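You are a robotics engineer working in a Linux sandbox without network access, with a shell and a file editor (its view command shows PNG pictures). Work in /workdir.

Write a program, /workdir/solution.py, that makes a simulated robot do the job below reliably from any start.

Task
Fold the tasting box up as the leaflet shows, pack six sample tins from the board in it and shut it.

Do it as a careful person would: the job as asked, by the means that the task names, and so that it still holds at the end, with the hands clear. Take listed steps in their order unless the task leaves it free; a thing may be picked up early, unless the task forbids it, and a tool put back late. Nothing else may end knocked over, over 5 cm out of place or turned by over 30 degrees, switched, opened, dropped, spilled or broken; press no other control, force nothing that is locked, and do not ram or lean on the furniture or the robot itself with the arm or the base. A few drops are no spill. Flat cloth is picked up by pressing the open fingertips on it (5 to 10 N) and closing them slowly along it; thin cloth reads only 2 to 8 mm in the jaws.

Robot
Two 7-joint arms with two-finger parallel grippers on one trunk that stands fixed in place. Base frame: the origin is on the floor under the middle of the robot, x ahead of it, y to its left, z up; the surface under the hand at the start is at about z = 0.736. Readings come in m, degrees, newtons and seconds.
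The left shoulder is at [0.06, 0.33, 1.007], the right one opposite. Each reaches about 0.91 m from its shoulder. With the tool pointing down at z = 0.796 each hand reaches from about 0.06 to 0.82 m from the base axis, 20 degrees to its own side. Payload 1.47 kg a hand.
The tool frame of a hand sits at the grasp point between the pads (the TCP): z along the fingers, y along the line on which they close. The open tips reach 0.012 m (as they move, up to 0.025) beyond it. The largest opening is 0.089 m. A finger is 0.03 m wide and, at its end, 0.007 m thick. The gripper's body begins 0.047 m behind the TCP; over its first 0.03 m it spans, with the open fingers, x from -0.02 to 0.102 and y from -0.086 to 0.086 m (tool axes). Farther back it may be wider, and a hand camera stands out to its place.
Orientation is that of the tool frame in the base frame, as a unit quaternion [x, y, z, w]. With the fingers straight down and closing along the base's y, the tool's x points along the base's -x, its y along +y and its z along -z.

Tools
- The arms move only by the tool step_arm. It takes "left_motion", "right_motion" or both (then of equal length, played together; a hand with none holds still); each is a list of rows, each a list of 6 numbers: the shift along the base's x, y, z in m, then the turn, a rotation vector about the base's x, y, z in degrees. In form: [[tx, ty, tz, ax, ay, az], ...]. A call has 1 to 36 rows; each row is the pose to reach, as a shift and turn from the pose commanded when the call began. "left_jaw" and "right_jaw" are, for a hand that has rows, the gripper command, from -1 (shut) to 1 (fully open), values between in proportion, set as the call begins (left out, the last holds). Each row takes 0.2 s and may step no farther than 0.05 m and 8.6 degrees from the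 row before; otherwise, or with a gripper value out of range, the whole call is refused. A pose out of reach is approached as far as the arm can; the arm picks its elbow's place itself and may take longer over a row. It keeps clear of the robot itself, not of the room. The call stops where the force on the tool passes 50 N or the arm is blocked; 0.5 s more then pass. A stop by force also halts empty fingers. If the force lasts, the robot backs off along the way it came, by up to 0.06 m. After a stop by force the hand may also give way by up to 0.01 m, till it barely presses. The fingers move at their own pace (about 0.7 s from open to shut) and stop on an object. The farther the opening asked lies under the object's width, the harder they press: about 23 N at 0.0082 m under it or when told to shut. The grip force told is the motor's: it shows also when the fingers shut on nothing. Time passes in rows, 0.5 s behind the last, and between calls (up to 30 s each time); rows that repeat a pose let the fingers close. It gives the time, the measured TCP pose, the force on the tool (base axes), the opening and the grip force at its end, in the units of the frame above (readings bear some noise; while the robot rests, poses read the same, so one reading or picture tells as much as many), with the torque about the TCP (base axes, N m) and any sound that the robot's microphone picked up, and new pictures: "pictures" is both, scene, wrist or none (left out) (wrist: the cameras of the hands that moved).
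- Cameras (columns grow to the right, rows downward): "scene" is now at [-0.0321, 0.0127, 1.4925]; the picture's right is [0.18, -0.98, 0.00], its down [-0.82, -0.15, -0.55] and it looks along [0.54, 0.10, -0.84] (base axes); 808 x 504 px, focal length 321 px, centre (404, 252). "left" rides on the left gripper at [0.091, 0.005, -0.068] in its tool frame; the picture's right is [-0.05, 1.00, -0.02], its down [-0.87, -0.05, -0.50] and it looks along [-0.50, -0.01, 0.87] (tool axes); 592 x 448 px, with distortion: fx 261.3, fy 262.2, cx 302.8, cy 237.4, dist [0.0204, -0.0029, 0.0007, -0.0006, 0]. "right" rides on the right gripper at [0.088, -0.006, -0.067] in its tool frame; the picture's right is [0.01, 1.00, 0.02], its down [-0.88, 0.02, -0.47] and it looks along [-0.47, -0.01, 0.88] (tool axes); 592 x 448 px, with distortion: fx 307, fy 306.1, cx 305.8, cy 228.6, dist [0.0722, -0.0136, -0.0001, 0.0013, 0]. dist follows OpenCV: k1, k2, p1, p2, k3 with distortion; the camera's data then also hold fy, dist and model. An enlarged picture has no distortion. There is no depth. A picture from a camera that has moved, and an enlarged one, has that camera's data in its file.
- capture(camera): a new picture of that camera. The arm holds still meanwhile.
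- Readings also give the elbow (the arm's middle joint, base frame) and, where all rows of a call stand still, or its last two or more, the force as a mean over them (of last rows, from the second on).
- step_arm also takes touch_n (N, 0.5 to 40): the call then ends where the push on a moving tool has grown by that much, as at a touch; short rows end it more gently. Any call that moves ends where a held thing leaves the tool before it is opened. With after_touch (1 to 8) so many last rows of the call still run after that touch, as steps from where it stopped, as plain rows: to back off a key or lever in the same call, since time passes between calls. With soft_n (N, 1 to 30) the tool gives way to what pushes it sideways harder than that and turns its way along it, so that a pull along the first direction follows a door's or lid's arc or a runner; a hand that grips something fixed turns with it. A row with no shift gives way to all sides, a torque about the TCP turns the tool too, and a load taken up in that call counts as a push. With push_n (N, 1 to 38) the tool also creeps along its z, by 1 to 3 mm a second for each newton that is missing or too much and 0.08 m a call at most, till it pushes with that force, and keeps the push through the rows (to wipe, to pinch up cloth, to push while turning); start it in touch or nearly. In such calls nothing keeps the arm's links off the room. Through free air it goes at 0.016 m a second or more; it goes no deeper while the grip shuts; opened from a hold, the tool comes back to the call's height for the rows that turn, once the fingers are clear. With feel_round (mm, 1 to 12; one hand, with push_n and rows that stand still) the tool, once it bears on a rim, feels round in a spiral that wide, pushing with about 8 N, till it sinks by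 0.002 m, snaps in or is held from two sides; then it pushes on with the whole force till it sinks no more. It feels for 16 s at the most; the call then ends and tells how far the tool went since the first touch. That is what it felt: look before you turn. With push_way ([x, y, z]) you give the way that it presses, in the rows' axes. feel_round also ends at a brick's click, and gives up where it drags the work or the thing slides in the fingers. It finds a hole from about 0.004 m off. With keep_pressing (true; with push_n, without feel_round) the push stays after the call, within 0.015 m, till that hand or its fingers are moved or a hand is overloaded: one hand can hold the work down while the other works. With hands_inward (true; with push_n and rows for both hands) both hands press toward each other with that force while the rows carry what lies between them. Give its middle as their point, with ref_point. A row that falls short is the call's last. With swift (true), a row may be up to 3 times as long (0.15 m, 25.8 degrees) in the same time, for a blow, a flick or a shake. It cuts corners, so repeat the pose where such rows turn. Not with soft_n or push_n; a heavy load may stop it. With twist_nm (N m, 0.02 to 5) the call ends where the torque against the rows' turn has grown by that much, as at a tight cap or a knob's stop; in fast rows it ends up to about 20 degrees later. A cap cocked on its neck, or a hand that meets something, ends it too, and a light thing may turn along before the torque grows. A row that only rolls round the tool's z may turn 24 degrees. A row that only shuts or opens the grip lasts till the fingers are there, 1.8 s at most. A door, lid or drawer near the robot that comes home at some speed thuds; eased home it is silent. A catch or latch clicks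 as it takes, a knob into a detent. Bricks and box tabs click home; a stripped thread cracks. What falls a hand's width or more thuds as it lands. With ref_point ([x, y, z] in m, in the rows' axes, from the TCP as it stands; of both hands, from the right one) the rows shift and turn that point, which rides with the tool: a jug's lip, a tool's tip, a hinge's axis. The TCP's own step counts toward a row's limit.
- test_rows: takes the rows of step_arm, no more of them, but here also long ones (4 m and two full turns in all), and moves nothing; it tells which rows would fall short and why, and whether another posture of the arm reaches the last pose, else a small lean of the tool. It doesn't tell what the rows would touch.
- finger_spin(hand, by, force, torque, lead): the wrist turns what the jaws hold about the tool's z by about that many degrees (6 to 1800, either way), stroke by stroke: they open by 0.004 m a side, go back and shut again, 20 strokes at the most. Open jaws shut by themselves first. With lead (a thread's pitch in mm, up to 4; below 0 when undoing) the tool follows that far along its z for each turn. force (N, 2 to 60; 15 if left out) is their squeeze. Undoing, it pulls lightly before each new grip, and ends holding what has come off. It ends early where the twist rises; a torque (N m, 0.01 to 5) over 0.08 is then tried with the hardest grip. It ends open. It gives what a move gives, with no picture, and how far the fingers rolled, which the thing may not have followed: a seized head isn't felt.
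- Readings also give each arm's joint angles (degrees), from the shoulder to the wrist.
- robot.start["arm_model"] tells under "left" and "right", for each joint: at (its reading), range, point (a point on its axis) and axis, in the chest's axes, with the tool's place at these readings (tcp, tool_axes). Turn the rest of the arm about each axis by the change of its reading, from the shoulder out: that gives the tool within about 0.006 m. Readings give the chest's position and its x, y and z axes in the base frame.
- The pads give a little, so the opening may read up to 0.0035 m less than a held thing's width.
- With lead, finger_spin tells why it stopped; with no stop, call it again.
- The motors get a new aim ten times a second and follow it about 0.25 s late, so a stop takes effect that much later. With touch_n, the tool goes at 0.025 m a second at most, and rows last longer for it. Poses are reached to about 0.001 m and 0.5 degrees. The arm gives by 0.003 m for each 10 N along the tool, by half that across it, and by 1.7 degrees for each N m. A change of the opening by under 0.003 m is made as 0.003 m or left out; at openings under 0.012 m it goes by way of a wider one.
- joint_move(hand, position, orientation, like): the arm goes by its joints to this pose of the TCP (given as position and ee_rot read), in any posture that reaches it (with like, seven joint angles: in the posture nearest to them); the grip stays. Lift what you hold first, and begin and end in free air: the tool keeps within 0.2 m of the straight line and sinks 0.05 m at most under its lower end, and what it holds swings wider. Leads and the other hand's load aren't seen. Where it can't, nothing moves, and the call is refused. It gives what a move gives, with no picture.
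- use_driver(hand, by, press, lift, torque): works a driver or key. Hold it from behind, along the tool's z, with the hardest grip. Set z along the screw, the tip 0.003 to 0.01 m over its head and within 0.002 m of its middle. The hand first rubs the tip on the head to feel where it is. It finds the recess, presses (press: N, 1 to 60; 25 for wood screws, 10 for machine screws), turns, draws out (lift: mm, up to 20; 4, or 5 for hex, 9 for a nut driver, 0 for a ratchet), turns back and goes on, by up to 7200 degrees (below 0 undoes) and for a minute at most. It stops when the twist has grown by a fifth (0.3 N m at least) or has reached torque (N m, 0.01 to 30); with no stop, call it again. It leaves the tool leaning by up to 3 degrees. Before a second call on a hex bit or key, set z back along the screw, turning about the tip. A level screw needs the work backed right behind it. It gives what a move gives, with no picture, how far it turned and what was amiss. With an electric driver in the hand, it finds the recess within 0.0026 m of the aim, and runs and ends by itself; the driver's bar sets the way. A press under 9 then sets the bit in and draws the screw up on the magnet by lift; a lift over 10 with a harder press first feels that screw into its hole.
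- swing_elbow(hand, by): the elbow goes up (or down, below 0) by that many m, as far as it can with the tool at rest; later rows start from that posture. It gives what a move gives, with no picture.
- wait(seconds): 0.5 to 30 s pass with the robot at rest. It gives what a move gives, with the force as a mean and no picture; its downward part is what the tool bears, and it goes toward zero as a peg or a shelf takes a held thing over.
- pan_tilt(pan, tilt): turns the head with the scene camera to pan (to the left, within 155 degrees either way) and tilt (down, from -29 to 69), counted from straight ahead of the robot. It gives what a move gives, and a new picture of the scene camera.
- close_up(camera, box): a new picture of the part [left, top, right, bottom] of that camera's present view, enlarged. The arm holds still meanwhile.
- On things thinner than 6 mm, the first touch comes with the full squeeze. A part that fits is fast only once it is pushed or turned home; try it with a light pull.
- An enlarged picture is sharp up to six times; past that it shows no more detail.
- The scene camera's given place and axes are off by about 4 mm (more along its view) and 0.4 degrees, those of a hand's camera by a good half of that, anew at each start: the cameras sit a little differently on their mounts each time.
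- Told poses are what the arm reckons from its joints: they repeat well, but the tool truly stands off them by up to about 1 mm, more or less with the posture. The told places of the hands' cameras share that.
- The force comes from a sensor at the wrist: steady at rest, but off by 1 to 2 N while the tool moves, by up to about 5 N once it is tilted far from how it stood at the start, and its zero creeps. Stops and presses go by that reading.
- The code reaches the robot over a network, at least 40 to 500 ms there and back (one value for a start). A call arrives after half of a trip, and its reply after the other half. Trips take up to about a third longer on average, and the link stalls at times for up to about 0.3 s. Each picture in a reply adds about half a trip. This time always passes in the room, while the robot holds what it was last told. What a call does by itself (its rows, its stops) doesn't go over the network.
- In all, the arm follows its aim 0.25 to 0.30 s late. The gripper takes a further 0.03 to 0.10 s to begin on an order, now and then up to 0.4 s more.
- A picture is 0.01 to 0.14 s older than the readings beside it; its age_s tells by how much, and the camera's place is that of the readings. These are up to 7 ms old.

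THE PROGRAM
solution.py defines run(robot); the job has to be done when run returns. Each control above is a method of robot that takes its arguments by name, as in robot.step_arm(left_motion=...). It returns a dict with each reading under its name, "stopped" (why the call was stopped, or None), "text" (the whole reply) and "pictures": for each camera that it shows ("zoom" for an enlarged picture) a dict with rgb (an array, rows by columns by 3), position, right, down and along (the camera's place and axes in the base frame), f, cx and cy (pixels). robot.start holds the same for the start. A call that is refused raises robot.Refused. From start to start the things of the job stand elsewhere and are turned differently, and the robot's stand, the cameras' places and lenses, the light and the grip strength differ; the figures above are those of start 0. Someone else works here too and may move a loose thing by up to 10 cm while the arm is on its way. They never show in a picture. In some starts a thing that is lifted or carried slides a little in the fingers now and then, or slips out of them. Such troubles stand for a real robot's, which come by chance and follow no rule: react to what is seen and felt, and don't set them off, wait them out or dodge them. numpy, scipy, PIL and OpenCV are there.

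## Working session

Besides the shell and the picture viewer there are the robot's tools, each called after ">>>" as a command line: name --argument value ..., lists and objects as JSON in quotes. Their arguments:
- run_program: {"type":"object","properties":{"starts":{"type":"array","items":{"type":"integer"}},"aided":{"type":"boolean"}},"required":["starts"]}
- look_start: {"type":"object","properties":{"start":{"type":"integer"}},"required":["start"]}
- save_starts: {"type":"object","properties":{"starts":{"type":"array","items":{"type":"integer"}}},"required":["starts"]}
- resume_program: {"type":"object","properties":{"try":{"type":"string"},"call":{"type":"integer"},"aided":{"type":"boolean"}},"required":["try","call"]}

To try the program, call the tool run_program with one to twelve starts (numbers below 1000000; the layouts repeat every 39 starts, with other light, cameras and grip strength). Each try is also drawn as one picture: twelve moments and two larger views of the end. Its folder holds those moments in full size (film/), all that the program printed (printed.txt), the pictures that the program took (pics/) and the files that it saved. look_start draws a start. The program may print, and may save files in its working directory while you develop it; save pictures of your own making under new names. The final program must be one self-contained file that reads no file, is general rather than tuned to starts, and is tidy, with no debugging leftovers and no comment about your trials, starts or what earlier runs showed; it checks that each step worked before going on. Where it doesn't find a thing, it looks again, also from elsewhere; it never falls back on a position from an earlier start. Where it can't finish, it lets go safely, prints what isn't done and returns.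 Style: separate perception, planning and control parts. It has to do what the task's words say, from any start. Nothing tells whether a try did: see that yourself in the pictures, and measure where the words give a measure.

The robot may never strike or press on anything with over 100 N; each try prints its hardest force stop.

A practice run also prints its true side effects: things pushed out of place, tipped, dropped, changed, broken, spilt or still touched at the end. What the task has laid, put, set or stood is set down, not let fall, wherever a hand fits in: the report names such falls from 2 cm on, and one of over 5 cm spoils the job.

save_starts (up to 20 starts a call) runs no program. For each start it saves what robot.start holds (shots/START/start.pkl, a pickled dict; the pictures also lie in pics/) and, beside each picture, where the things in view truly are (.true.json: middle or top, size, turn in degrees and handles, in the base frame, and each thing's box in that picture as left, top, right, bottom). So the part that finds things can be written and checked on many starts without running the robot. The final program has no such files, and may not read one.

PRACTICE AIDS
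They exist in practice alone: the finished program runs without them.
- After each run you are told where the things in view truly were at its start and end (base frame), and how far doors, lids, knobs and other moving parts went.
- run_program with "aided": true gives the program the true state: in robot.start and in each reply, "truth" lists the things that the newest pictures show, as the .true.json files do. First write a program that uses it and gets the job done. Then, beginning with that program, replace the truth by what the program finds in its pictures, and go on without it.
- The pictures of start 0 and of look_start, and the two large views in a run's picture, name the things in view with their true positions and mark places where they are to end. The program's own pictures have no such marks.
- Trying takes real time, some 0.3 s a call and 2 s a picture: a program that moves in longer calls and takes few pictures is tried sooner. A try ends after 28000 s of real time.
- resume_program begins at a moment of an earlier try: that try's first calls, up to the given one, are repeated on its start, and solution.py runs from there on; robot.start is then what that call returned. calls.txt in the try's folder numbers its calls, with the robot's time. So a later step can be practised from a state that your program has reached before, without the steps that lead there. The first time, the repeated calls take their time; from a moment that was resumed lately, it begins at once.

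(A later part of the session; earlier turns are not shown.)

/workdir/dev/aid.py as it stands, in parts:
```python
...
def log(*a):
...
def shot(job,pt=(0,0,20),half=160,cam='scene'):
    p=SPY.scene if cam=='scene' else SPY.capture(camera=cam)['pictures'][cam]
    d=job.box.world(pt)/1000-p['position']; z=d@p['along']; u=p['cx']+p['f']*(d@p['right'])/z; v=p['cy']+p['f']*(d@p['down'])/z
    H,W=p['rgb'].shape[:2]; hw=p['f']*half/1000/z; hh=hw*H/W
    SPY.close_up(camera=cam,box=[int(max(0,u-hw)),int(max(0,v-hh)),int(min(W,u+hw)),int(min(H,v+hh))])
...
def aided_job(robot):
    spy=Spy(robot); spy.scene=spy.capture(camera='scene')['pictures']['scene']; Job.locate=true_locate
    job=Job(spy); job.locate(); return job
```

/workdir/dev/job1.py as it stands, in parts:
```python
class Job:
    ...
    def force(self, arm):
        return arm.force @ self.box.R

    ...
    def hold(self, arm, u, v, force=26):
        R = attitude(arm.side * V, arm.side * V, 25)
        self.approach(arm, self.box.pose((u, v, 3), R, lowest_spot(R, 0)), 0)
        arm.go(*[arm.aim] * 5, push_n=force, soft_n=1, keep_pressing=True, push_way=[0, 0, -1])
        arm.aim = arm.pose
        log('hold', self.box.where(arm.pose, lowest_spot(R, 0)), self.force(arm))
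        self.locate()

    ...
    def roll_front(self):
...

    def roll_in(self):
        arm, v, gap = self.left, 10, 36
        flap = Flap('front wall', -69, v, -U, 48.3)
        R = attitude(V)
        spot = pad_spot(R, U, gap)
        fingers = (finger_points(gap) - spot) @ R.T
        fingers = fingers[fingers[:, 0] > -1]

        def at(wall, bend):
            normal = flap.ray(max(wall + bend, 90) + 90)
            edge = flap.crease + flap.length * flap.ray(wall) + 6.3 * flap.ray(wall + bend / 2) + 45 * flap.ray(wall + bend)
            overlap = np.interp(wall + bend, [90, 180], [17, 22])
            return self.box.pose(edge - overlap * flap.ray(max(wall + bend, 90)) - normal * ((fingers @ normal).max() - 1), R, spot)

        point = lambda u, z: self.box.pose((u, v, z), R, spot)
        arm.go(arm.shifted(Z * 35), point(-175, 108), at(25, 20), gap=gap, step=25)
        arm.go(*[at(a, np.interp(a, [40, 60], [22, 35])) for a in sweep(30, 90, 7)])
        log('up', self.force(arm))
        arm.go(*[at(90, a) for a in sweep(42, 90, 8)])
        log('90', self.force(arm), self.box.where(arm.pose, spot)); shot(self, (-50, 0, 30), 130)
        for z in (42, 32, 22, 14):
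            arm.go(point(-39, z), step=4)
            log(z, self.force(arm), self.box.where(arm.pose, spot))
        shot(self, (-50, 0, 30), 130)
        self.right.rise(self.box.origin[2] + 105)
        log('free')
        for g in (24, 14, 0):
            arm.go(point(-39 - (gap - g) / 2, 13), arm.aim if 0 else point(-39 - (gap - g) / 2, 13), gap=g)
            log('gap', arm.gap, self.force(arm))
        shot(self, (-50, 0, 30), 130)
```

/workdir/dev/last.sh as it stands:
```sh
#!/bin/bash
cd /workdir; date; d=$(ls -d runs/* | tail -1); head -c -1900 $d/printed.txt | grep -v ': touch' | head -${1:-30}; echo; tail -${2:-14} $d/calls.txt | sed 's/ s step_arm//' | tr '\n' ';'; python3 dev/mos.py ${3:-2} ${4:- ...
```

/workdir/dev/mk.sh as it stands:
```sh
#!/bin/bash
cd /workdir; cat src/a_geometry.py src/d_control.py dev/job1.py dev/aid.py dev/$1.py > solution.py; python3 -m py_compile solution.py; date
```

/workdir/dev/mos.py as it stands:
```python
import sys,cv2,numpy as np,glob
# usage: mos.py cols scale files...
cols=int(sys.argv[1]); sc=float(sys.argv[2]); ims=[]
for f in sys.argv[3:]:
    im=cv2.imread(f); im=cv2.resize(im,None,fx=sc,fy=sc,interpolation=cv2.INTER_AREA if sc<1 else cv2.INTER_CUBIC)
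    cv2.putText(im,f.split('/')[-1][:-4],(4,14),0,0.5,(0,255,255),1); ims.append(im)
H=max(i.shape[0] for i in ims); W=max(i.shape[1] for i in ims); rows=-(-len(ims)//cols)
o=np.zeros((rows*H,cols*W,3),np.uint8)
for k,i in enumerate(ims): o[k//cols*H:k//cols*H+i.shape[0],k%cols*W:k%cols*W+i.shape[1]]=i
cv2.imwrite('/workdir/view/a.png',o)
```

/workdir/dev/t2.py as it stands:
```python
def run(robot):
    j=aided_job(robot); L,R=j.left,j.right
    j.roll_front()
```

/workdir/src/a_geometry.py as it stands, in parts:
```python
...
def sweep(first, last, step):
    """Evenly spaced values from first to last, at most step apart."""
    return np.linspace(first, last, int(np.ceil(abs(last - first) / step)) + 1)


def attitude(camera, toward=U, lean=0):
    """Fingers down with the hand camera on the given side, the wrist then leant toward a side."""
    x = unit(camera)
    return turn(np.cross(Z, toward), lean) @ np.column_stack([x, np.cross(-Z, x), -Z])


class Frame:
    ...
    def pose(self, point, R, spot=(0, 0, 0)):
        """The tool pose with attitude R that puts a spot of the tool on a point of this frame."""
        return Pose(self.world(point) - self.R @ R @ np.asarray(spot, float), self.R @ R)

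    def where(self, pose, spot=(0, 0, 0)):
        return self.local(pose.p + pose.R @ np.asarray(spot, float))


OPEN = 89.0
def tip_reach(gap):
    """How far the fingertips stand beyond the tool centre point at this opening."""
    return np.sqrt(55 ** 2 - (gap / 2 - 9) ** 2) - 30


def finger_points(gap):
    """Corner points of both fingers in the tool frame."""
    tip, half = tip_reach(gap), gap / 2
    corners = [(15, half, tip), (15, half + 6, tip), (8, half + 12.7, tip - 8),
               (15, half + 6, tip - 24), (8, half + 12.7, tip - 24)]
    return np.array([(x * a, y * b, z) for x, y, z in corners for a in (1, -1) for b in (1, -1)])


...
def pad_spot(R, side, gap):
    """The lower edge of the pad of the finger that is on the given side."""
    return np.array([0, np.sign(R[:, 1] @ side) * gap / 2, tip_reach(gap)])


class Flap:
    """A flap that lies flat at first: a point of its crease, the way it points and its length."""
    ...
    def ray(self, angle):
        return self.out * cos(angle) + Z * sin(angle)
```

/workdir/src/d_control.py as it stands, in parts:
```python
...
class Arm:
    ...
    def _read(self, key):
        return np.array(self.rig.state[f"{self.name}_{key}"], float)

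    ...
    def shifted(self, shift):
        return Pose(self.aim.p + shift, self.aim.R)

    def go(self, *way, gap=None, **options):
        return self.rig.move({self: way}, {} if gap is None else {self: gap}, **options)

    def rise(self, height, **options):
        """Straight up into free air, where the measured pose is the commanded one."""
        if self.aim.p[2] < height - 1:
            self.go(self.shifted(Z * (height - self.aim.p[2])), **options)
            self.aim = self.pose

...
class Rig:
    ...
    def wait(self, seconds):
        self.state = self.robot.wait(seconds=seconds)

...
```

>>> resume_program --try "028_start17" --call 49 --aided true

```text
start 17: the program ran to its end; ended at 147 s after 22 calls; force stops 2, the hardest at 58 N; side effects: taster roll is still touched; taster inner is still touched; picture: runs/030_start17/film.png
truly, at the start (base frame, m): tasting box middle [0.501, 0.084, 0.74], turned -85.0 degrees; sample tin middle [0.51, -0.141, 0.759], turned -31.0 degrees; tasting box inside top [0.503, 0.084, 0.741], turned -85.0 degrees; sample tin middle [0.615, -0.201, 0.759], turned 136.0 degrees; sample tin middle [0.614, -0.107, 0.759], turned -89.0 degrees; sample tin middle [0.449, -0.199, 0.759], turned 122.0 degrees; sample tin middle [0.524, -0.21, 0.759], turned -144.0 degrees; sample tin middle [0.454, -0.116, 0.759], turned 71.0 degrees; tasting box front wall middle [0.408, 0.075, 0.74], turned to -0.0 degrees (shut 90.0, open 0.0); board middle [0.527, -0.163, 0.744], turned -84.0 degrees; tasting box wall top middle [0.381, 0.073, 0.74], turned to -0.0 degrees (shut 90.0, open 0.0); tasting box left front ear middle [0.397, 0.185, 0.74], turned to -0.0 degrees (shut 90.0, open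 0.0); tasting box left side middle [0.492, 0.194, 0.74], turned to 0.0 degrees (shut 90.0, open 0.0); tasting box inner wall middle [0.354, 0.071, 0.74], turned to 0.0 degrees (shut 90.0, open 0.0); tasting box back wall middle [0.594, 0.092, 0.74], turned to -0.0 degrees (shut 90.0, open 0.0); tasting box right front ear middle [0.416, -0.035, 0.74], turned to -0.0 degrees (shut 90.0, open 0.0)
truly, at the end (base frame, m): tasting box middle [0.516, 0.079, 0.74], turned -89.0 degrees; sample tin middle [0.51, -0.141, 0.759], turned -31.0 degrees; tasting box inside top [0.518, 0.079, 0.742], turned -89.0 degrees; sample tin middle [0.615, -0.201, 0.759], turned 136.0 degrees; sample tin middle [0.614, -0.107, 0.759], turned -89.0 degrees; sample tin middle [0.449, -0.199, 0.759], turned 122.0 degrees; sample tin middle [0.524, -0.21, 0.759], turned -144.0 degrees; sample tin middle [0.454, -0.116, 0.759], turned 71.0 degrees; tasting box wall top middle [0.438, 0.078, 0.787], turned to 93.4 degrees (shut 90.0, open 0.0); tasting box front wall middle [0.441, 0.078, 0.763], turned to 74.4 degrees (shut 90.0, open 0.0); tasting box inner wall middle [0.465, 0.078, 0.787], turned to 13.3 degrees (shut 90.0, open 0.0); tasting box left front ear middle [0.449, 0.135, 0.764], turned to 88.7 degrees (shut 90.0, open 0.0); tasting box right front ear middle [0.451, 0.021, 0.764], turned to 88.7 degrees (shut 90.0, open 0.0); tasting box right back ear middle [0.586, 0.02, 0.764], turned to 83.9 degrees (shut 90.0, open 0.0); tasting box right side middle [0.517, -0.008, 0.764], turned to 90.0 degrees (shut 90.0, open 0.0); tasting box left side middle [0.515, 0.165, 0.764], turned to 90.0 degrees (shut 90.0, open 0.0)
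truly, parts that move: tasting box front wall turns from 90 (shut) to 0 (open) degrees: -0 at the start, -0 to 90.7 on the way, 74.4 at the end; tasting box wall top turns from 90 (shut) to 0 (open) degrees: -0 at the start, -0 to 93.4 on the way, 93.4 at the end; tasting box left front ear turns from 90 (shut) to 0 (open) degrees: -0 at the start, -0 to 92.9 on the way, 88.7 at the end; tasting box left side turns from 90 (shut) to 0 (open) degrees: 0 at the start, 0 to 91.8 on the way, 90 at the end; tasting box inner wall turns from 90 (shut) to 0 (open) degrees: 0 at the start, -10.7 to 31.1 on the way, 13.3 at the end; tasting box back wall turns from 90 (shut) to 0 (open) degrees: -0 at the start, -0.1 to -0 on the way, -0.1 at the end; tasting box right front ear turns from 90 (shut) to 0 (open) degrees: -0 at the start, -0 to 92.9 on the way, 88.7 at the end; tasting box right back ear turns from 90 (shut) to 0 (open) degrees: 84 at the start, 83.9 to 84 on the way, 83.9 at the end
117 seat [-176.2  -46.6    1.1] [-1.5  0.6  5.7]  Ls=92 Rbe=84 Rs=91 Lbe=84 Rfe=82 Lfe=83 box(0.505, 0.084, -85.0, 0)
121 lift [-153.2  -45.4   37.9] [-11.6   2.1   6.6]  top=18 in=27 box(0.507, 0.084, -85.0, 0)
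128 up [-1.2 -0.2  1.8]  Rs=86 Rfe=90 Lfe=90 fw=90 top=12 in=19
129 rest  Rfe=82 Lfe=83 fw=43 top=5 in=11
134 up [-2.4 -0.5  0.6]  Rs=85 Rfe=91 Lfe=90 fw=91 top=15 in=22
136 90 [ 0.2 -0.4  5.7] [-38.7   9.7  57.4]  Rfe=88 Lfe=88 fw=82 top=43 in=31
137 42 [-8.2  3.9 25.8] [-36.8   9.4  54.1]  Ls=86 fw=81 top=58 in=16
139 32 [-12.6   7.7  44. ] [-36.    9.5  51.2]  Rs=86 top=82 in=-11 box(0.508, 0.084, -85.0, 0)
  > stopped in row 2 (left hand): the force on the tool passed its limit at 58 N (the readings are from after the stop); the commanded pose is now the measured one
140 22 [-3.8  1.4  8.4] [-34.5   9.8  53.2]  Ls=87 Rs=87 top=68 in=3 box(0.511, 0.084, -87.0, 0)
  > stopped in row 10 (left hand): the force on the tool passed its limit at 56 N (the readings are from after the stop); the commanded pose is now the measured one
142 14 [-7.7  3.2 15.2] [-36.7   7.3  40.9]  Rfe=93 Lfe=93 fw=91 top=61 in=-3 box(0.515, 0.079, -89.0, 0)
143 free  top=64 in=-1 box(0.516, 0.079, -89.0, 0)
144 gap 63.2 [-0.2 -4.1  9.4]  Ls=88 Rs=88 Rfe=90 Lfe=90 fw=87 top=84 in=11
146 gap 63.2 [ 0.2 -3.8  8.1]  fw=82 top=89
146 gap 62.8 [ 1.4 -2.5  9.6]  Ls=90 Rs=90 Rfe=89 Lfe=89 fw=74 top=93 in=13
```

```bash
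cd /workdir && dev/last.sh 1 24 3 0.6
```

```text
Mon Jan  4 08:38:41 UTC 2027

48 108.3;49 111.3;50 111.4 s capture;51 112.6;52 114.2;53 115.6;54 116.8;55 120.8;56 127.5;57 129.3;58 131.5;59 134.1;60 136.1;61 136.2 s close_up;62 137.4;63 138.6;64 139.5;65 141.9;66 142.0 s close_up;67 143.0;68 144.5;69 145.5;70 146.5;71 146.6 s close_up;
```

View /workdir/view/a.png

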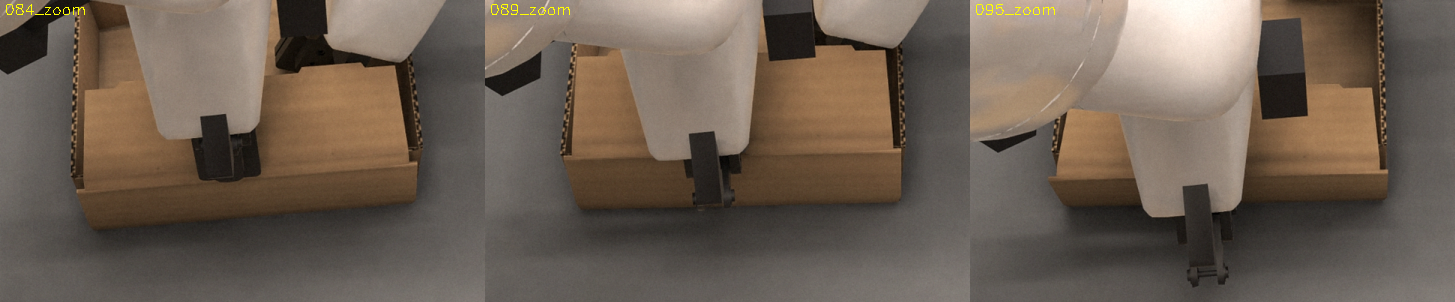

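```bash
cd /workdir && python3 - <<'E'
s=open('dev/job1.py').read()
s=s.replace("arm, v, gap = self.left, 10, 36","arm, v, gap = self.left, 10, 46").replace("[90, 180], [17, 22]","[90, 180], [20, 17]")
i=s.index("        for z in (42, 32, 22, 14):")
s=s[:i]+'''        mid = lambda u, z, g: self.box.pose((u, v, z), R, pad_spot(R, U, g))
        for u, z, g in ((-37.5, 44, 46), (-39, 38, 46), (-39, 34, 36), (-42, 28, 32), (-48, 22, 25), (-52, 16, 20)):
            arm.go(mid(u, z, g), step=4, gap=g)
            log(z, arm.gap, self.force(arm), self.box.where(arm.pose, pad_spot(R, U, g)))
        shot(self, (-50, 0, 30), 130)
        for g in (14, 0):
            arm.go(*[mid(-66 + g / 2, 13, g)] * 2, gap=g)
            log('gap', arm.gap, self.force(arm))
        arm.go(*[arm.aim] * 2, gap=40)
        log('open')
        arm.rise(self.box.origin[2] + 105)
        self.right.rise(self.box.origin[2] + 105)
        log('free')
        shot(self, (-50, 0, 30), 130)
'''
open('dev/job1.py','w').write(s)
open('dev/t2.py','w').write('''def run(robot):
    j=aided_job(robot); L,R=j.left,j.right
    j.hold(R,40,-45)
    j.roll_front()
''')
E
dev/mk.sh t2
```

```text
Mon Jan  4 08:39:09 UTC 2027
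```

>>> resume_program --try "028_start17" --call 49 --aided true

```text
start 17: the program ran to its end; ended at 161 s after 29 calls; force stops 0; side effects: taster inner is still touched; picture: runs/031_start17/film.png
truly, at the start (base frame, m): tasting box middle [0.501, 0.084, 0.74], turned -85.0 degrees; sample tin middle [0.51, -0.141, 0.759], turned -31.0 degrees; tasting box inside top [0.503, 0.084, 0.741], turned -85.0 degrees; sample tin middle [0.615, -0.201, 0.759], turned 136.0 degrees; sample tin middle [0.614, -0.107, 0.759], turned -89.0 degrees; sample tin middle [0.449, -0.199, 0.759], turned 122.0 degrees; sample tin middle [0.524, -0.21, 0.759], turned -144.0 degrees; sample tin middle [0.454, -0.116, 0.759], turned 71.0 degrees; tasting box front wall middle [0.408, 0.075, 0.74], turned to -0.0 degrees (shut 90.0, open 0.0); board middle [0.527, -0.163, 0.744], turned -84.0 degrees; tasting box wall top middle [0.381, 0.073, 0.74], turned to -0.0 degrees (shut 90.0, open 0.0); tasting box left front ear middle [0.397, 0.185, 0.74], turned to -0.0 degrees (shut 90.0, open 0.0); tasting box left side middle [0.492, 0.194, 0.74], turned to 0.0 degrees (shut 90.0, open 0.0); tasting box inner wall middle [0.354, 0.071, 0.74], turned to 0.0 degrees (shut 90.0, open 0.0); tasting box back wall middle [0.594, 0.092, 0.74], turned to -0.0 degrees (shut 90.0, open 0.0); tasting box right front ear middle [0.416, -0.035, 0.74], turned to -0.0 degrees (shut 90.0, open 0.0)
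truly, at the end (base frame, m): tasting box middle [0.509, 0.083, 0.74], turned -85.0 degrees; sample tin middle [0.51, -0.141, 0.759], turned -31.0 degrees; tasting box inside top [0.511, 0.084, 0.742], turned -85.0 degrees; sample tin middle [0.615, -0.201, 0.759], turned 136.0 degrees; sample tin middle [0.614, -0.107, 0.759], turned -89.0 degrees; sample tin middle [0.449, -0.199, 0.759], turned 122.0 degrees; sample tin middle [0.524, -0.21, 0.759], turned -144.0 degrees; sample tin middle [0.454, -0.116, 0.759], turned 71.0 degrees; tasting box inner wall middle [0.452, 0.079, 0.806], turned to 14.0 degrees (shut 90.0, open 0.0); tasting box wall top middle [0.431, 0.077, 0.789], turned to 53.5 degrees (shut 90.0, open 0.0); tasting box right back ear middle [0.583, 0.028, 0.765], turned to 83.9 degrees (shut 90.0, open 0.0); tasting box right side middle [0.517, -0.004, 0.764], turned to 87.3 degrees (shut 90.0, open 0.0); tasting box front wall middle [0.435, 0.077, 0.763], turned to 75.8 degrees (shut 90.0, open 0.0); tasting box left front ear middle [0.438, 0.136, 0.765], turned to 88.1 degrees (shut 90.0, open 0.0); tasting box right front ear middle [0.448, 0.02, 0.765], turned to 88.1 degrees (shut 90.0, open 0.0); tasting box back wall middle [0.602, 0.091, 0.74], turned to -0.0 degrees (shut 90.0, open 0.0)
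truly, parts that move: tasting box front wall turns from 90 (shut) to 0 (open) degrees: -0 at the start, -0 to 90.7 on the way, 75.8 at the end; tasting box wall top turns from 90 (shut) to 0 (open) degrees: -0 at the start, -0 to 73.4 on the way, 53.5 at the end; tasting box left front ear turns from 90 (shut) to 0 (open) degrees: -0 at the start, -0 to 96.7 on the way, 88.1 at the end; tasting box left side turns from 90 (shut) to 0 (open) degrees: 0 at the start, 0 to 91.8 on the way, 87.3 at the end; tasting box inner wall turns from 90 (shut) to 0 (open) degrees: 0 at the start, 0 to 25 on the way, 14 at the end; tasting box back wall turns from 90 (shut) to 0 (open) degrees: -0 at the start, -0 to -0 on the way, -0 at the end; tasting box right front ear turns from 90 (shut) to 0 (open) degrees: -0 at the start, -0 to 96.9 on the way, 88.1 at the end; tasting box right back ear turns from 90 (shut) to 0 (open) degrees: 84 at the start, 83.9 to 84 on the way, 83.9 at the end
117 hold [ 41.8 -43.9   3. ] [-4.4 -0.7 25.1]  Ls=92 Rbe=84 Rs=91 Lbe=84 Rfe=82 Lfe=83 box(0.505, 0.084, -85.0, 0)
122 seat [-176.6  -46.7    1.1] [-1.1  2.6  6.7]  box(0.506, 0.084, -85.0, 0)
126 lift [-152.8  -46.3   37.3] [-10.7   2.3   6.2]  top=19 in=25 box(0.508, 0.084, -85.0, 0)
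133 up [-2.3 -0.7  0.7]  Rs=86 Rfe=90 Lfe=90 fw=90 top=13 in=17
135 rest  Rfe=83 Lfe=83 fw=43 top=6 in=10
140 up [-2.7 -0.3  0.6]  Rs=85 Rfe=91 Lfe=91 fw=90 top=16 in=20
142 90 [ 0.8 -0.2  5.2] [-33.2   8.7  57.4]  Rfe=92 Lfe=92 top=45 in=25
143 44 48.0 [0.6 0.2 4.2] [-34.4   9.   47.5]  Rfe=88 Lfe=88 fw=82 top=63
145 38 48.0 [ 0.5 -1.8  5.2] [-36.6   8.9  42.2]  fw=77 top=73 in=24
146 34 38.4 [-1.5  0.2  8. ] [-36.8   8.8  38.9]  Ls=86 Rs=86 Rfe=95 Lfe=95 fw=89 top=69 in=19
147 28 35.6 [-2.8  0.4 11.9] [-39.8   8.7  34. ]  Rs=86 Rfe=97 Lfe=97 fw=91 top=72 in=20
149 22 32.4 [-5.1  0.2 13.4] [-46.9   7.9  28.4]  Ls=87 Rfe=94 Lfe=94 top=66 in=14 box(0.509, 0.084, -85.0, 0)
150 16 33.2 [-4.2  1.6 18.7] [-49.4   7.9  24.6]  top=69
151 gap 34.4 [-1.4  0.6 14.8]  Rfe=90 Lfe=90 fw=87 top=73 in=15
152 gap 34.4 [-1.8 -0.2 15. ] 
158 open  Rs=87 Rfe=92 Lfe=92 fw=91 top=64 in=14
161 free  Rfe=88 Lfe=88 fw=76 top=54 box(0.509, 0.083, -85.0, 0)
```

```bash
cd /workdir && dev/last.sh 1 30 3 0.6; ls runs/031_start17/film
```

```text
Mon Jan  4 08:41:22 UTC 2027

49 111.3;50 111.4 s capture;51 112.6;52 114.2;53 115.6;54 117.2;55 118.2;56 119.8;57 121.2;58 122.4;59 126.4;60 133.1;61 135.0;62 137.2;63 139.8;64 141.8;65 141.9 s close_up;66 143.1;67 144.7;68 145.7;69 147.2;70 148.7;71 149.7;72 149.8 s close_up;73 150.8;74 151.8;75 158.5;76 159.7;77 160.8;78 160.9 s close_up;00_108s.png
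01_111s.png
02_111s.png
03_118s.png
04_126s.png
05_133s.png
06_133s.png
07_142s.png
08_150s.png
09_158s.png
10_158s.png
11_161s.png
```

View /workdir/view/a.png

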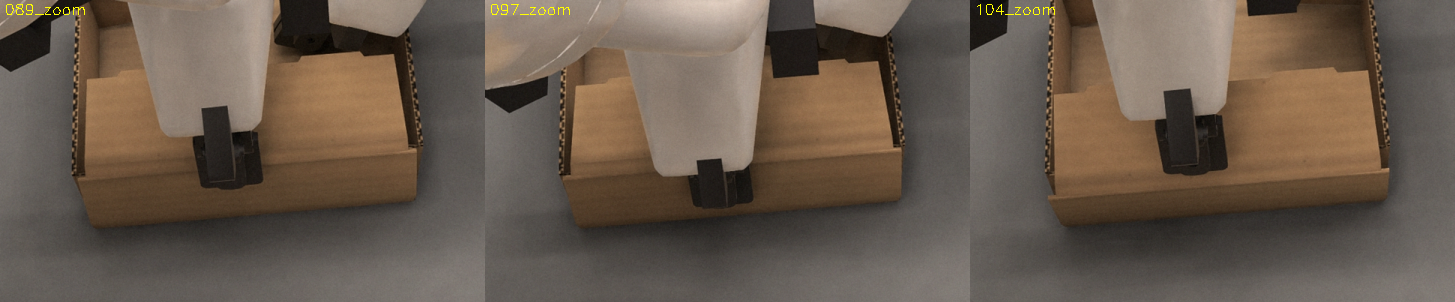

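View /workdir/runs/031_start17/film.png

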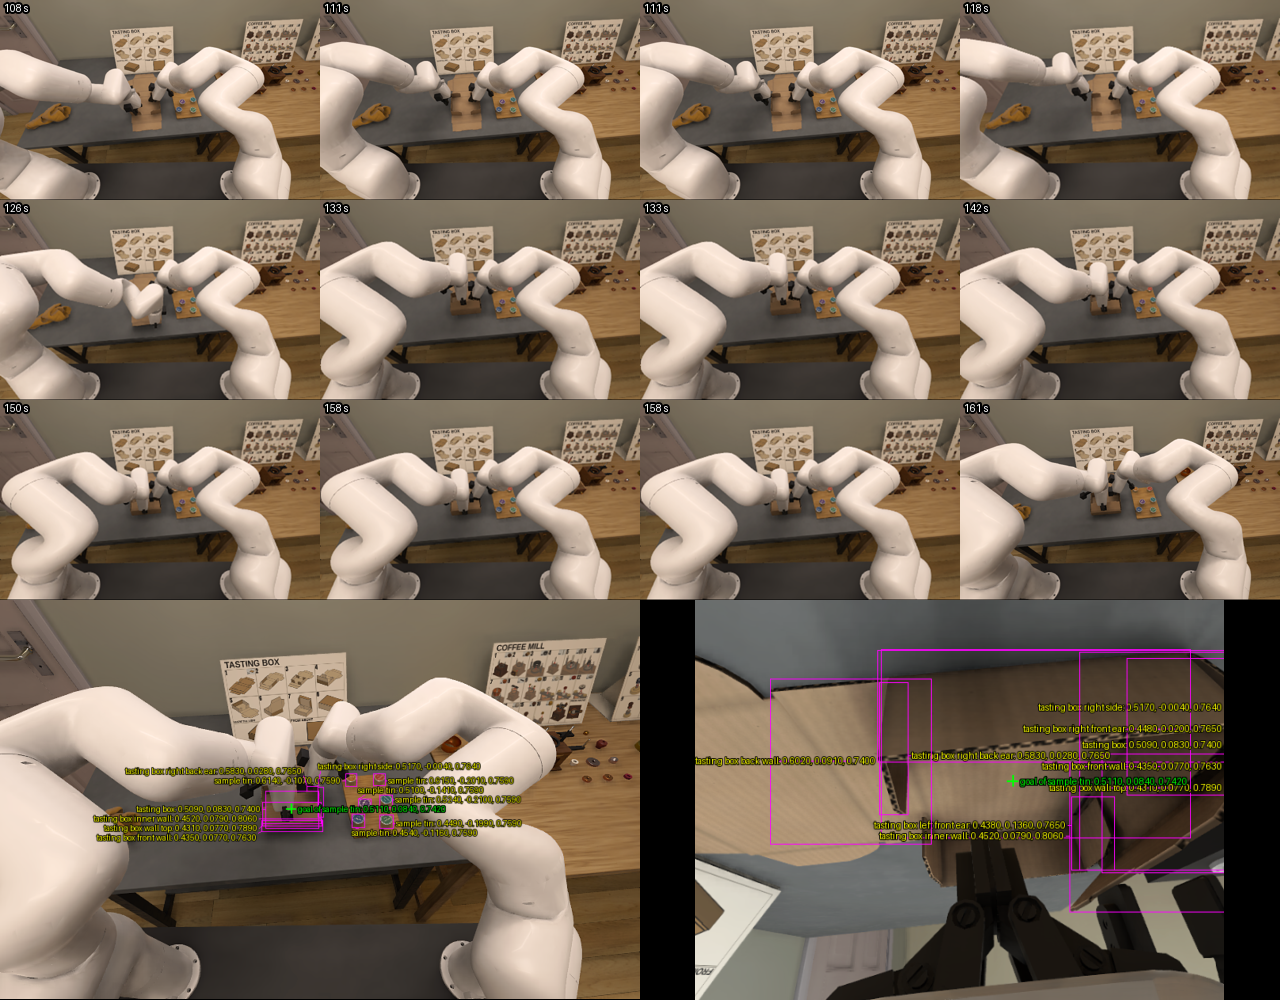

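```bash
cd /workdir && cat > dev/t3.py <<'E'
def run(robot):
    j=aided_job(robot); L,R=j.left,j.right
    log('now',j.box.where(L.pose),L.gap,j.box.R.T@L.pose.R)
    SPY.close_up(camera='left',box=[0,0,592,448]); SPY.close_up(camera='right',box=[0,0,592,448])
    L.go(L.shifted(-14*Z),step=4)
    log('now',j.box.where(L.pose),L.gap)
    SPY.close_up(camera='left',box=[0,0,592,448]); SPY.close_up(camera='right',box=[0,0,592,448])
E
dev/mk.sh t3
```

```text
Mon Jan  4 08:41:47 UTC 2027
```

>>> resume_program --try "031_start17" --call 64 --aided true

```text
start 17: the program ran to its end; ended at 144 s after 6 calls; force stops 0; side effects: taster is still touched; taster front is still touched; taster inner is still touched; picture: runs/032_start17/film.png
truly, at the start (base frame, m): tasting box middle [0.501, 0.084, 0.74], turned -85.0 degrees; sample tin middle [0.51, -0.141, 0.759], turned -31.0 degrees; tasting box inside top [0.503, 0.084, 0.741], turned -85.0 degrees; sample tin middle [0.615, -0.201, 0.759], turned 136.0 degrees; sample tin middle [0.614, -0.107, 0.759], turned -89.0 degrees; sample tin middle [0.449, -0.199, 0.759], turned 122.0 degrees; sample tin middle [0.524, -0.21, 0.759], turned -144.0 degrees; sample tin middle [0.454, -0.116, 0.759], turned 71.0 degrees; tasting box front wall middle [0.408, 0.075, 0.74], turned to -0.0 degrees (shut 90.0, open 0.0); board middle [0.527, -0.163, 0.744], turned -84.0 degrees; tasting box wall top middle [0.381, 0.073, 0.74], turned to -0.0 degrees (shut 90.0, open 0.0); tasting box left front ear middle [0.397, 0.185, 0.74], turned to -0.0 degrees (shut 90.0, open 0.0); tasting box left side middle [0.492, 0.194, 0.74], turned to 0.0 degrees (shut 90.0, open 0.0); tasting box inner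 wall middle [0.354, 0.071, 0.74], turned to 0.0 degrees (shut 90.0, open 0.0); tasting box back wall middle [0.594, 0.092, 0.74], turned to -0.0 degrees (shut 90.0, open 0.0); tasting box right front ear middle [0.416, -0.035, 0.74], turned to -0.0 degrees (shut 90.0, open 0.0)
truly, at the end (base frame, m): tasting box middle [0.508, 0.084, 0.74], turned -85.0 degrees; sample tin middle [0.51, -0.141, 0.759], turned -31.0 degrees; tasting box inside top [0.51, 0.084, 0.741], turned -85.0 degrees; sample tin middle [0.615, -0.201, 0.759], turned 136.0 degrees; sample tin middle [0.614, -0.107, 0.759], turned -89.0 degrees; sample tin middle [0.449, -0.199, 0.759], turned 122.0 degrees; sample tin middle [0.524, -0.21, 0.759], turned -144.0 degrees; sample tin middle [0.454, -0.116, 0.759], turned 71.0 degrees; tasting box inner wall middle [0.461, 0.08, 0.793], turned to 24.6 degrees (shut 90.0, open 0.0); tasting box wall top middle [0.435, 0.078, 0.789], turned to 69.2 degrees (shut 90.0, open 0.0); tasting box right back ear middle [0.582, 0.029, 0.766], turned to 84.0 degrees (shut 90.0, open 0.0); tasting box front wall middle [0.436, 0.078, 0.764], turned to 80.4 degrees (shut 90.0, open 0.0); tasting box right side middle [0.516, -0.004, 0.764], turned to 84.9 degrees (shut 90.0, open 0.0); tasting box left front ear middle [0.437, 0.137, 0.766], turned to 88.3 degrees (shut 90.0, open 0.0); tasting box back wall middle [0.601, 0.092, 0.74], turned to 0.0 degrees (shut 90.0, open 0.0); tasting box right front ear middle [0.447, 0.019, 0.767], turned to 88.2 degrees (shut 90.0, open 0.0)
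truly, parts that move: tasting box front wall turns from 90 (shut) to 0 (open) degrees: -0 at the start, -0 to 90.5 on the way, 80.4 at the end; tasting box wall top turns from 90 (shut) to 0 (open) degrees: -0 at the start, -0 to 69.2 on the way, 69.2 at the end; tasting box left front ear turns from 90 (shut) to 0 (open) degrees: -0 at the start, -0 to 91.5 on the way, 88.3 at the end; tasting box left side turns from 90 (shut) to 0 (open) degrees: 0 at the start, 0 to 91.8 on the way, 91.7 at the end; tasting box inner wall turns from 90 (shut) to 0 (open) degrees: 0 at the start, 0 to 25 on the way, 24.6 at the end; tasting box back wall turns from 90 (shut) to 0 (open) degrees: -0 at the start, -0 to -0 on the way, 0 at the end; tasting box right front ear turns from 90 (shut) to 0 (open) degrees: -0 at the start, -0 to 92.1 on the way, 88.2 at the end; tasting box right back ear turns from 90 (shut) to 0 (open) degrees: 84 at the start, 84 to 84 on the way, 84 at the end
142 now [-56.4   8.6  80.5] 47.6 [[-0.  1.  0.]
 [ 1.  0. -0.]
 [-0.  0. -1.]]  in=25 top=45 Rbe=84 fw=90 Rs=85 Lfe=92 Rfe=92 Lbe=84 box(0.508, 0.084, -85.0, 0)
144 now [-56.6   8.9  66.1] 48.8  top=69 fw=80 Lfe=88 Rfe=88
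```

```bash
cd /workdir && dev/last.sh 1 3 2 0.9
```

```text
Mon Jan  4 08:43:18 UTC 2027

68 144.1;69 144.1 s close_up;70 144.2 s close_up;
```

View /workdir/view/a.png

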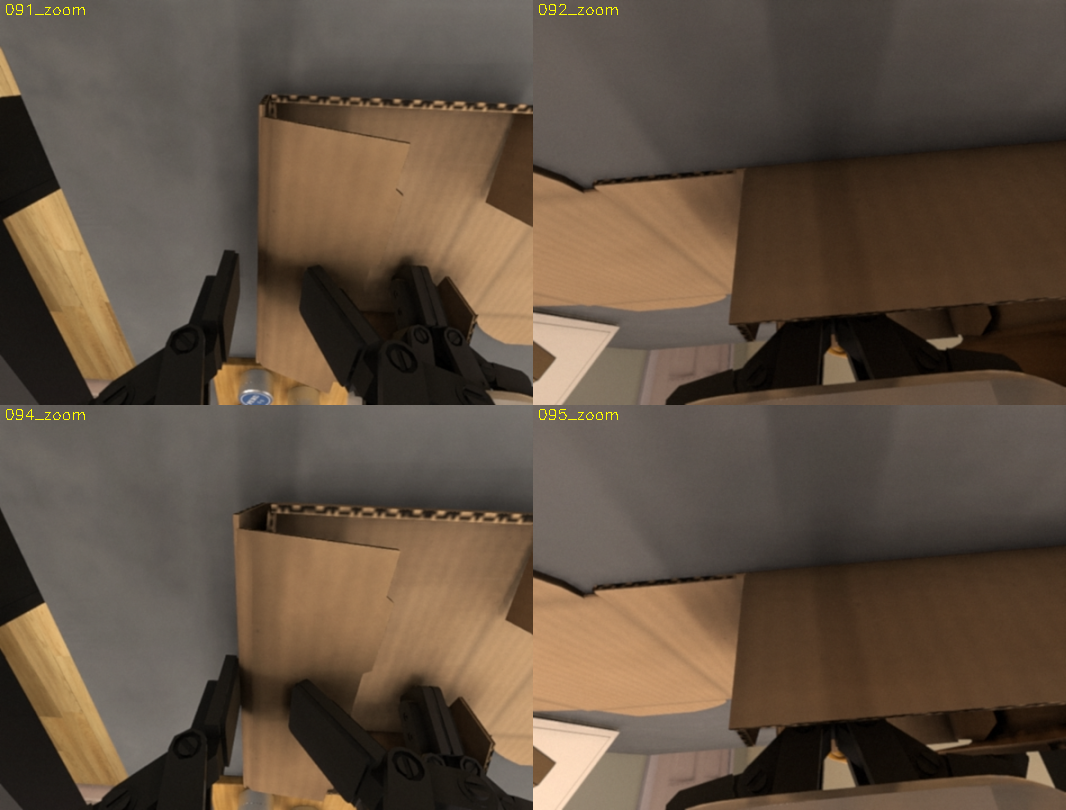

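```bash
cd /workdir
python3 - <<'E'
s=open('dev/job1.py').read()
i=s.index("    def roll_in(self):")
s=s[:i]+'''    def roll_in(self):
        arm, v, gap = self.left, 10, 52
        flap = Flap('front wall', -69, v, -U, 48.3)

        def at(wall, bend, lean):
            R = attitude(V, -U, lean)
            spot = pad_spot(R, U, gap)
            points = finger_points(gap)
            finger = (points[points[:, 1] * spot[1] > 0] - spot) @ R.T
            slope = max(wall + bend, 90 - lean)
            normal = flap.ray(slope + 90)
            edge = flap.crease + flap.length * flap.ray(wall) + 6.3 * flap.ray(wall + bend / 2) + 45 * flap.ray(wall + bend)
            overlap = np.interp(wall + bend, [70, 110], [18, 12])
            return self.box.pose(edge - overlap * flap.ray(slope) - normal * ((finger @ normal).max() - 1), R, spot)

        def point(u, z, lean, gap):
            R = attitude(V, -U, lean)
            return self.box.pose((u, v, z), R, pad_spot(R, U, gap))
        tell = lambda *a: log(*a, arm.gap, self.force(arm), self.box.where(arm.pose, [0, arm.gap / 2, tip_reach(arm.gap)]))
        arm.go(arm.shifted(Z * 35), point(-165, 112, 10, gap), at(30, 18, 15), gap=gap, step=25)
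        arm.go(*[at(a, np.interp(a, [40, 60], [18, 35]), np.interp(a, [30, 85], [15, 42])) for a in sweep(36, 90, 7)])
        tell('up')
        arm.go(*[at(90, a, 42) for a in sweep(42, 70, 8)])
        tell('70')
        arm.go(*[at(90, a, np.interp(a, [70, 110], [42, 20])) for a in sweep(76, 110, 8)])
        tell('110'); SPY.close_up(camera='left',box=[0,0,592,448])
        for u, z, lean, g in ((-35, 34, 8, 40), (-39, 28, 0, 32), (-48, 22, 0, 25), (-52, 16, 0, 20)):
            arm.go(point(u, z, lean, g), step=6, gap=g)
            tell(z)
        SPY.close_up(camera='left',box=[0,0,592,448])
        for g in (14, 0):
            arm.go(*[point(-66 + g / 2, 13, 0, g)] * 2, gap=g)
            tell('gap')
        SPY.close_up(camera='left',box=[0,0,592,448])
        arm.go(*[arm.aim] * 2, gap=40)
        log('open')
        arm.rise(self.box.origin[2] + 125)
        self.right.rise(self.box.origin[2] + 105)
        log('free')
        shot(self, (-50, 0, 30), 130)
'''
open('dev/job1.py','w').write(s)
open('dev/t2.py','w').write('''def run(robot):
    j=aided_job(robot); L,R=j.left,j.right
    j.roll_in()
''')
E
dev/mk.sh t2
```

```text
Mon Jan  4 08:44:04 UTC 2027
```

>>> resume_program --try "031_start17" --call 61 --aided true

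```text
start 17: the program ran to its end; ended at 158 s after 18 calls; force stops 0; side effects: none; picture: runs/033_start17/film.png
truly, at the start (base frame, m): tasting box middle [0.501, 0.084, 0.74], turned -85.0 degrees; sample tin middle [0.51, -0.141, 0.759], turned -31.0 degrees; tasting box inside top [0.503, 0.084, 0.741], turned -85.0 degrees; sample tin middle [0.615, -0.201, 0.759], turned 136.0 degrees; sample tin middle [0.614, -0.107, 0.759], turned -89.0 degrees; sample tin middle [0.449, -0.199, 0.759], turned 122.0 degrees; sample tin middle [0.524, -0.21, 0.759], turned -144.0 degrees; sample tin middle [0.454, -0.116, 0.759], turned 71.0 degrees; tasting box front wall middle [0.408, 0.075, 0.74], turned to -0.0 degrees (shut 90.0, open 0.0); board middle [0.527, -0.163, 0.744], turned -84.0 degrees; tasting box wall top middle [0.381, 0.073, 0.74], turned to -0.0 degrees (shut 90.0, open 0.0); tasting box left front ear middle [0.397, 0.185, 0.74], turned to -0.0 degrees (shut 90.0, open 0.0); tasting box left side middle [0.492, 0.194, 0.74], turned to 0.0 degrees (shut 90.0, open 0.0); tasting box inner wall middle [0.354, 0.071, 0.74], turned to 0.0 degrees (shut 90.0, open 0.0); tasting box back wall middle [0.594, 0.092, 0.74], turned to -0.0 degrees (shut 90.0, open 0.0); tasting box right front ear middle [0.416, -0.035, 0.74], turned to -0.0 degrees (shut 90.0, open 0.0)
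truly, at the end (base frame, m): tasting box middle [0.505, 0.082, 0.74], turned -85.0 degrees; sample tin middle [0.51, -0.141, 0.759], turned -31.0 degrees; tasting box inside top [0.506, 0.082, 0.742], turned -85.0 degrees; sample tin middle [0.615, -0.201, 0.759], turned 136.0 degrees; sample tin middle [0.614, -0.107, 0.759], turned -89.0 degrees; sample tin middle [0.449, -0.199, 0.759], turned 122.0 degrees; sample tin middle [0.524, -0.21, 0.759], turned -144.0 degrees; sample tin middle [0.454, -0.116, 0.759], turned 71.0 degrees; tasting box inner wall middle [0.426, 0.075, 0.798], turned to 36.6 degrees (shut 90.0, open 0.0); tasting box right back ear middle [0.578, 0.028, 0.764], turned to 84.0 degrees (shut 90.0, open 0.0); tasting box right side middle [0.512, -0.004, 0.764], turned to 90.2 degrees (shut 90.0, open 0.0); tasting box wall top middle [0.406, 0.073, 0.78], turned to 54.6 degrees (shut 90.0, open 0.0); tasting box front wall middle [0.421, 0.074, 0.759], turned to 50.2 degrees (shut 90.0, open 0.0); tasting box left front ear middle [0.433, 0.133, 0.764], turned to 87.4 degrees (shut 90.0, open 0.0); tasting box back wall middle [0.598, 0.09, 0.74], turned to 0.0 degrees (shut 90.0, open 0.0); tasting box right front ear middle [0.443, 0.019, 0.764], turned to 87.4 degrees (shut 90.0, open 0.0)
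truly, parts that move: tasting box front wall turns from 90 (shut) to 0 (open) degrees: -0 at the start, -0 to 90.7 on the way, 50.2 at the end; tasting box wall top turns from 90 (shut) to 0 (open) degrees: -0 at the start, -0 to 97.5 on the way, 54.6 at the end; tasting box left front ear turns from 90 (shut) to 0 (open) degrees: -0 at the start, -0 to 95 on the way, 87.4 at the end; tasting box left side turns from 90 (shut) to 0 (open) degrees: 0 at the start, 0 to 91.8 on the way, 91.7 at the end; tasting box inner wall turns from 90 (shut) to 0 (open) degrees: 0 at the start, 0 to 70.6 on the way, 36.6 at the end; tasting box back wall turns from 90 (shut) to 0 (open) degrees: -0 at the start, -0 to -0 on the way, 0 at the end; tasting box right front ear turns from 90 (shut) to 0 (open) degrees: -0 at the start, -0 to 95 on the way, 87.4 at the end; tasting box right back ear turns from 90 (shut) to 0 (open) degrees: 84 at the start, 84 to 84 on the way, 84 at the end
143 up 52.0 [-2.7 -1.   0.8] [-48.1   9.7  83.7]  Rbe=84 in=19 Rs=85 top=16 fw=91 Lbe=84 Lfe=91 Rfe=91 box(0.508, 0.084, -85.0, 0)
144 70 52.4 [-3.1 -0.6  3.4] [-33.7   9.7  66.5]  in=25 top=46 Lfe=93 Rfe=93
146 110 52.4 [-1.3  0.5  4.6] [-31.5   9.8  43.1]  in=30 Rs=88 top=77 Lfe=95 Rfe=95
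147 34 40.8 [-0.4 -0.2  3.5] [-34.4  10.   35.3]  in=26 Rs=90 top=94 fw=89 Lfe=91 Rfe=91
148 28 32.8 [-0.7  1.1  3.8] [-38.3   9.6  29.3]  in=35 top=97 fw=88 Lfe=90 Rfe=90
  > stopped in row 2 (left hand): the held thing left the tool; the commanded pose is now the measured one
150 22 25.2 [ 2.1 -0.6  1.1] [-45.9   9.3  24.7]  in=53 top=96
151 16 21.2 [ 3.1 -0.2  7.3] [-49.2   8.8  19.6]  in=61 top=98
153 gap 20.4 [ 5.9  1.8 11. ] [-50.    9.   19.6]  in=67 top=93
154 gap 19.6 [ 4.5  1.  12.7] [-50.6   8.9  19.6]  in=70 top=91
156 open  in=57 top=87
158 free  in=37 top=55 fw=50 Lfe=87 Rfe=87 box(0.505, 0.082, -85.0, 0)
```

```bash
cd /workdir && dev/last.sh 1 22 2 0.8
```

```text
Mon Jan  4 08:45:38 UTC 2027

58 122.4;59 126.4;60 133.1;61 135.0;62 135.1 s capture;63 137.3;64 142.6;65 144.2;66 146.0;67 146.1 s close_up;68 147.1;69 148.4;70 150.4;71 151.4;72 151.4 s close_up;73 153.0;74 154.0;75 154.1 s close_up;76 155.7;77 156.9;78 158.1;79 158.1 s close_up;
```

View /workdir/view/a.png

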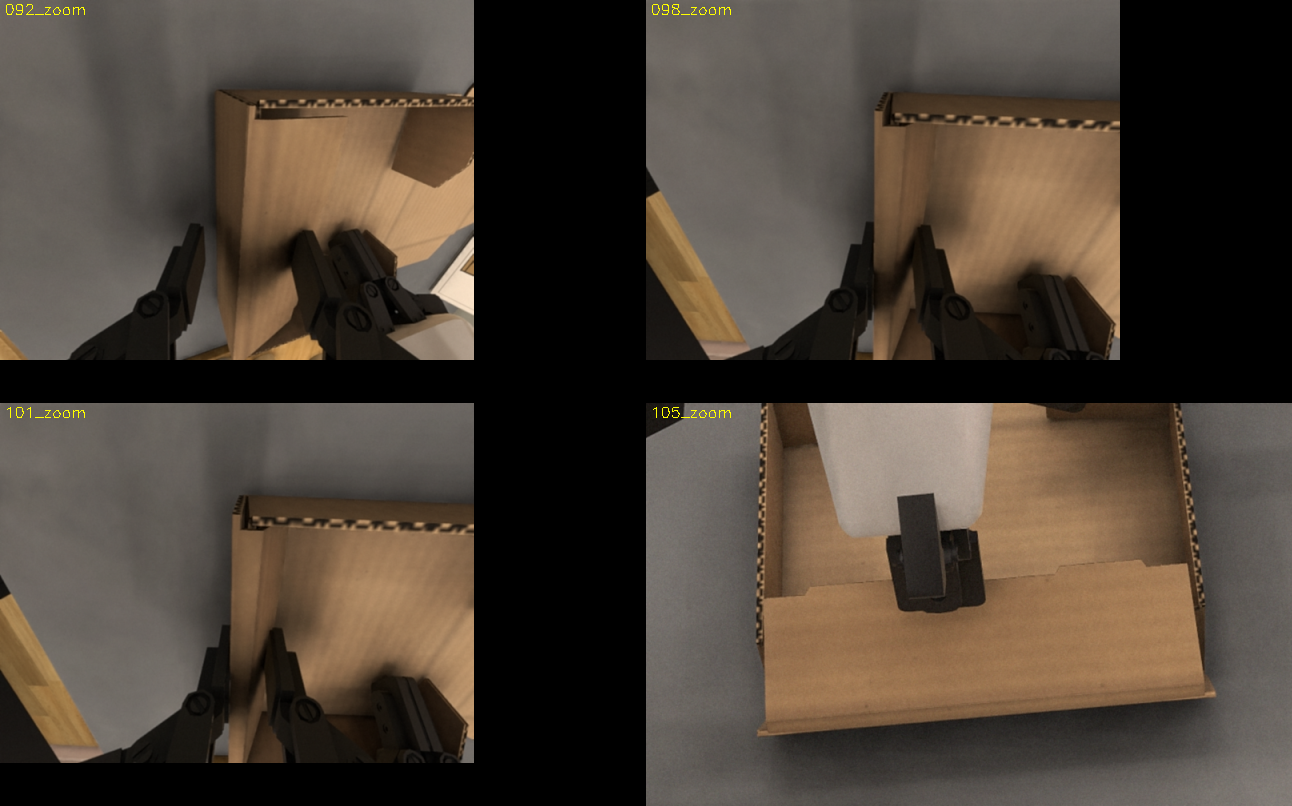

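```bash
cd /workdir && python3 - <<'E'
s=open('dev/job1.py').read()
i=s.index("        for u, z, lean, g in ((-35, 34")
s=s[:i]+'''        self.lock()

    def lock(self):
        arm, v = self.left, 10
        def point(u, z, lean, gap):
            R = attitude(V, -U, lean)
            return self.box.pose((u, v, z), R, pad_spot(R, U, gap))
        tell = lambda *a: log(*a, arm.gap, float(arm._read('gripper_force')), self.force(arm), self.box.where(arm.pose, [0, arm.gap / 2, tip_reach(arm.gap)]))
        arm.go(point(-32, 34, 8, 40), point(-32, 24, 0, 40), point(-32, 6, 0, 40), step=6, gap=40)
        tell('down')
        for g in (26, 0):
            arm.go(*[point(-71 + max(g, 12), 6, 0, max(g, 12))] * 3, gap=g)
            tell('gap')
        self.rig.wait(2); tell('w')
        SPY.close_up(camera='left',box=[0,0,592,448])
        if arm.gap > 13:
            for d in (3, 3):
                arm.go(arm.shifted(self.box.R @ (-d * U + Z))); tell('pull')
        arm.go(*[arm.aim] * 2, gap=40)
        log('open')
        arm.rise(self.box.origin[2] + 125)
        self.right.rise(self.box.origin[2] + 105)
        log('free')
        shot(self, (-50, 0, 30), 130)
'''
open('dev/job1.py','w').write(s)
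open('dev/t2.py','w').write('''def run(robot):
    j=aided_job(robot); L,R=j.left,j.right
    j.lock()
''')
E
dev/mk.sh t2
```

```text
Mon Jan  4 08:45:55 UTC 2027
```

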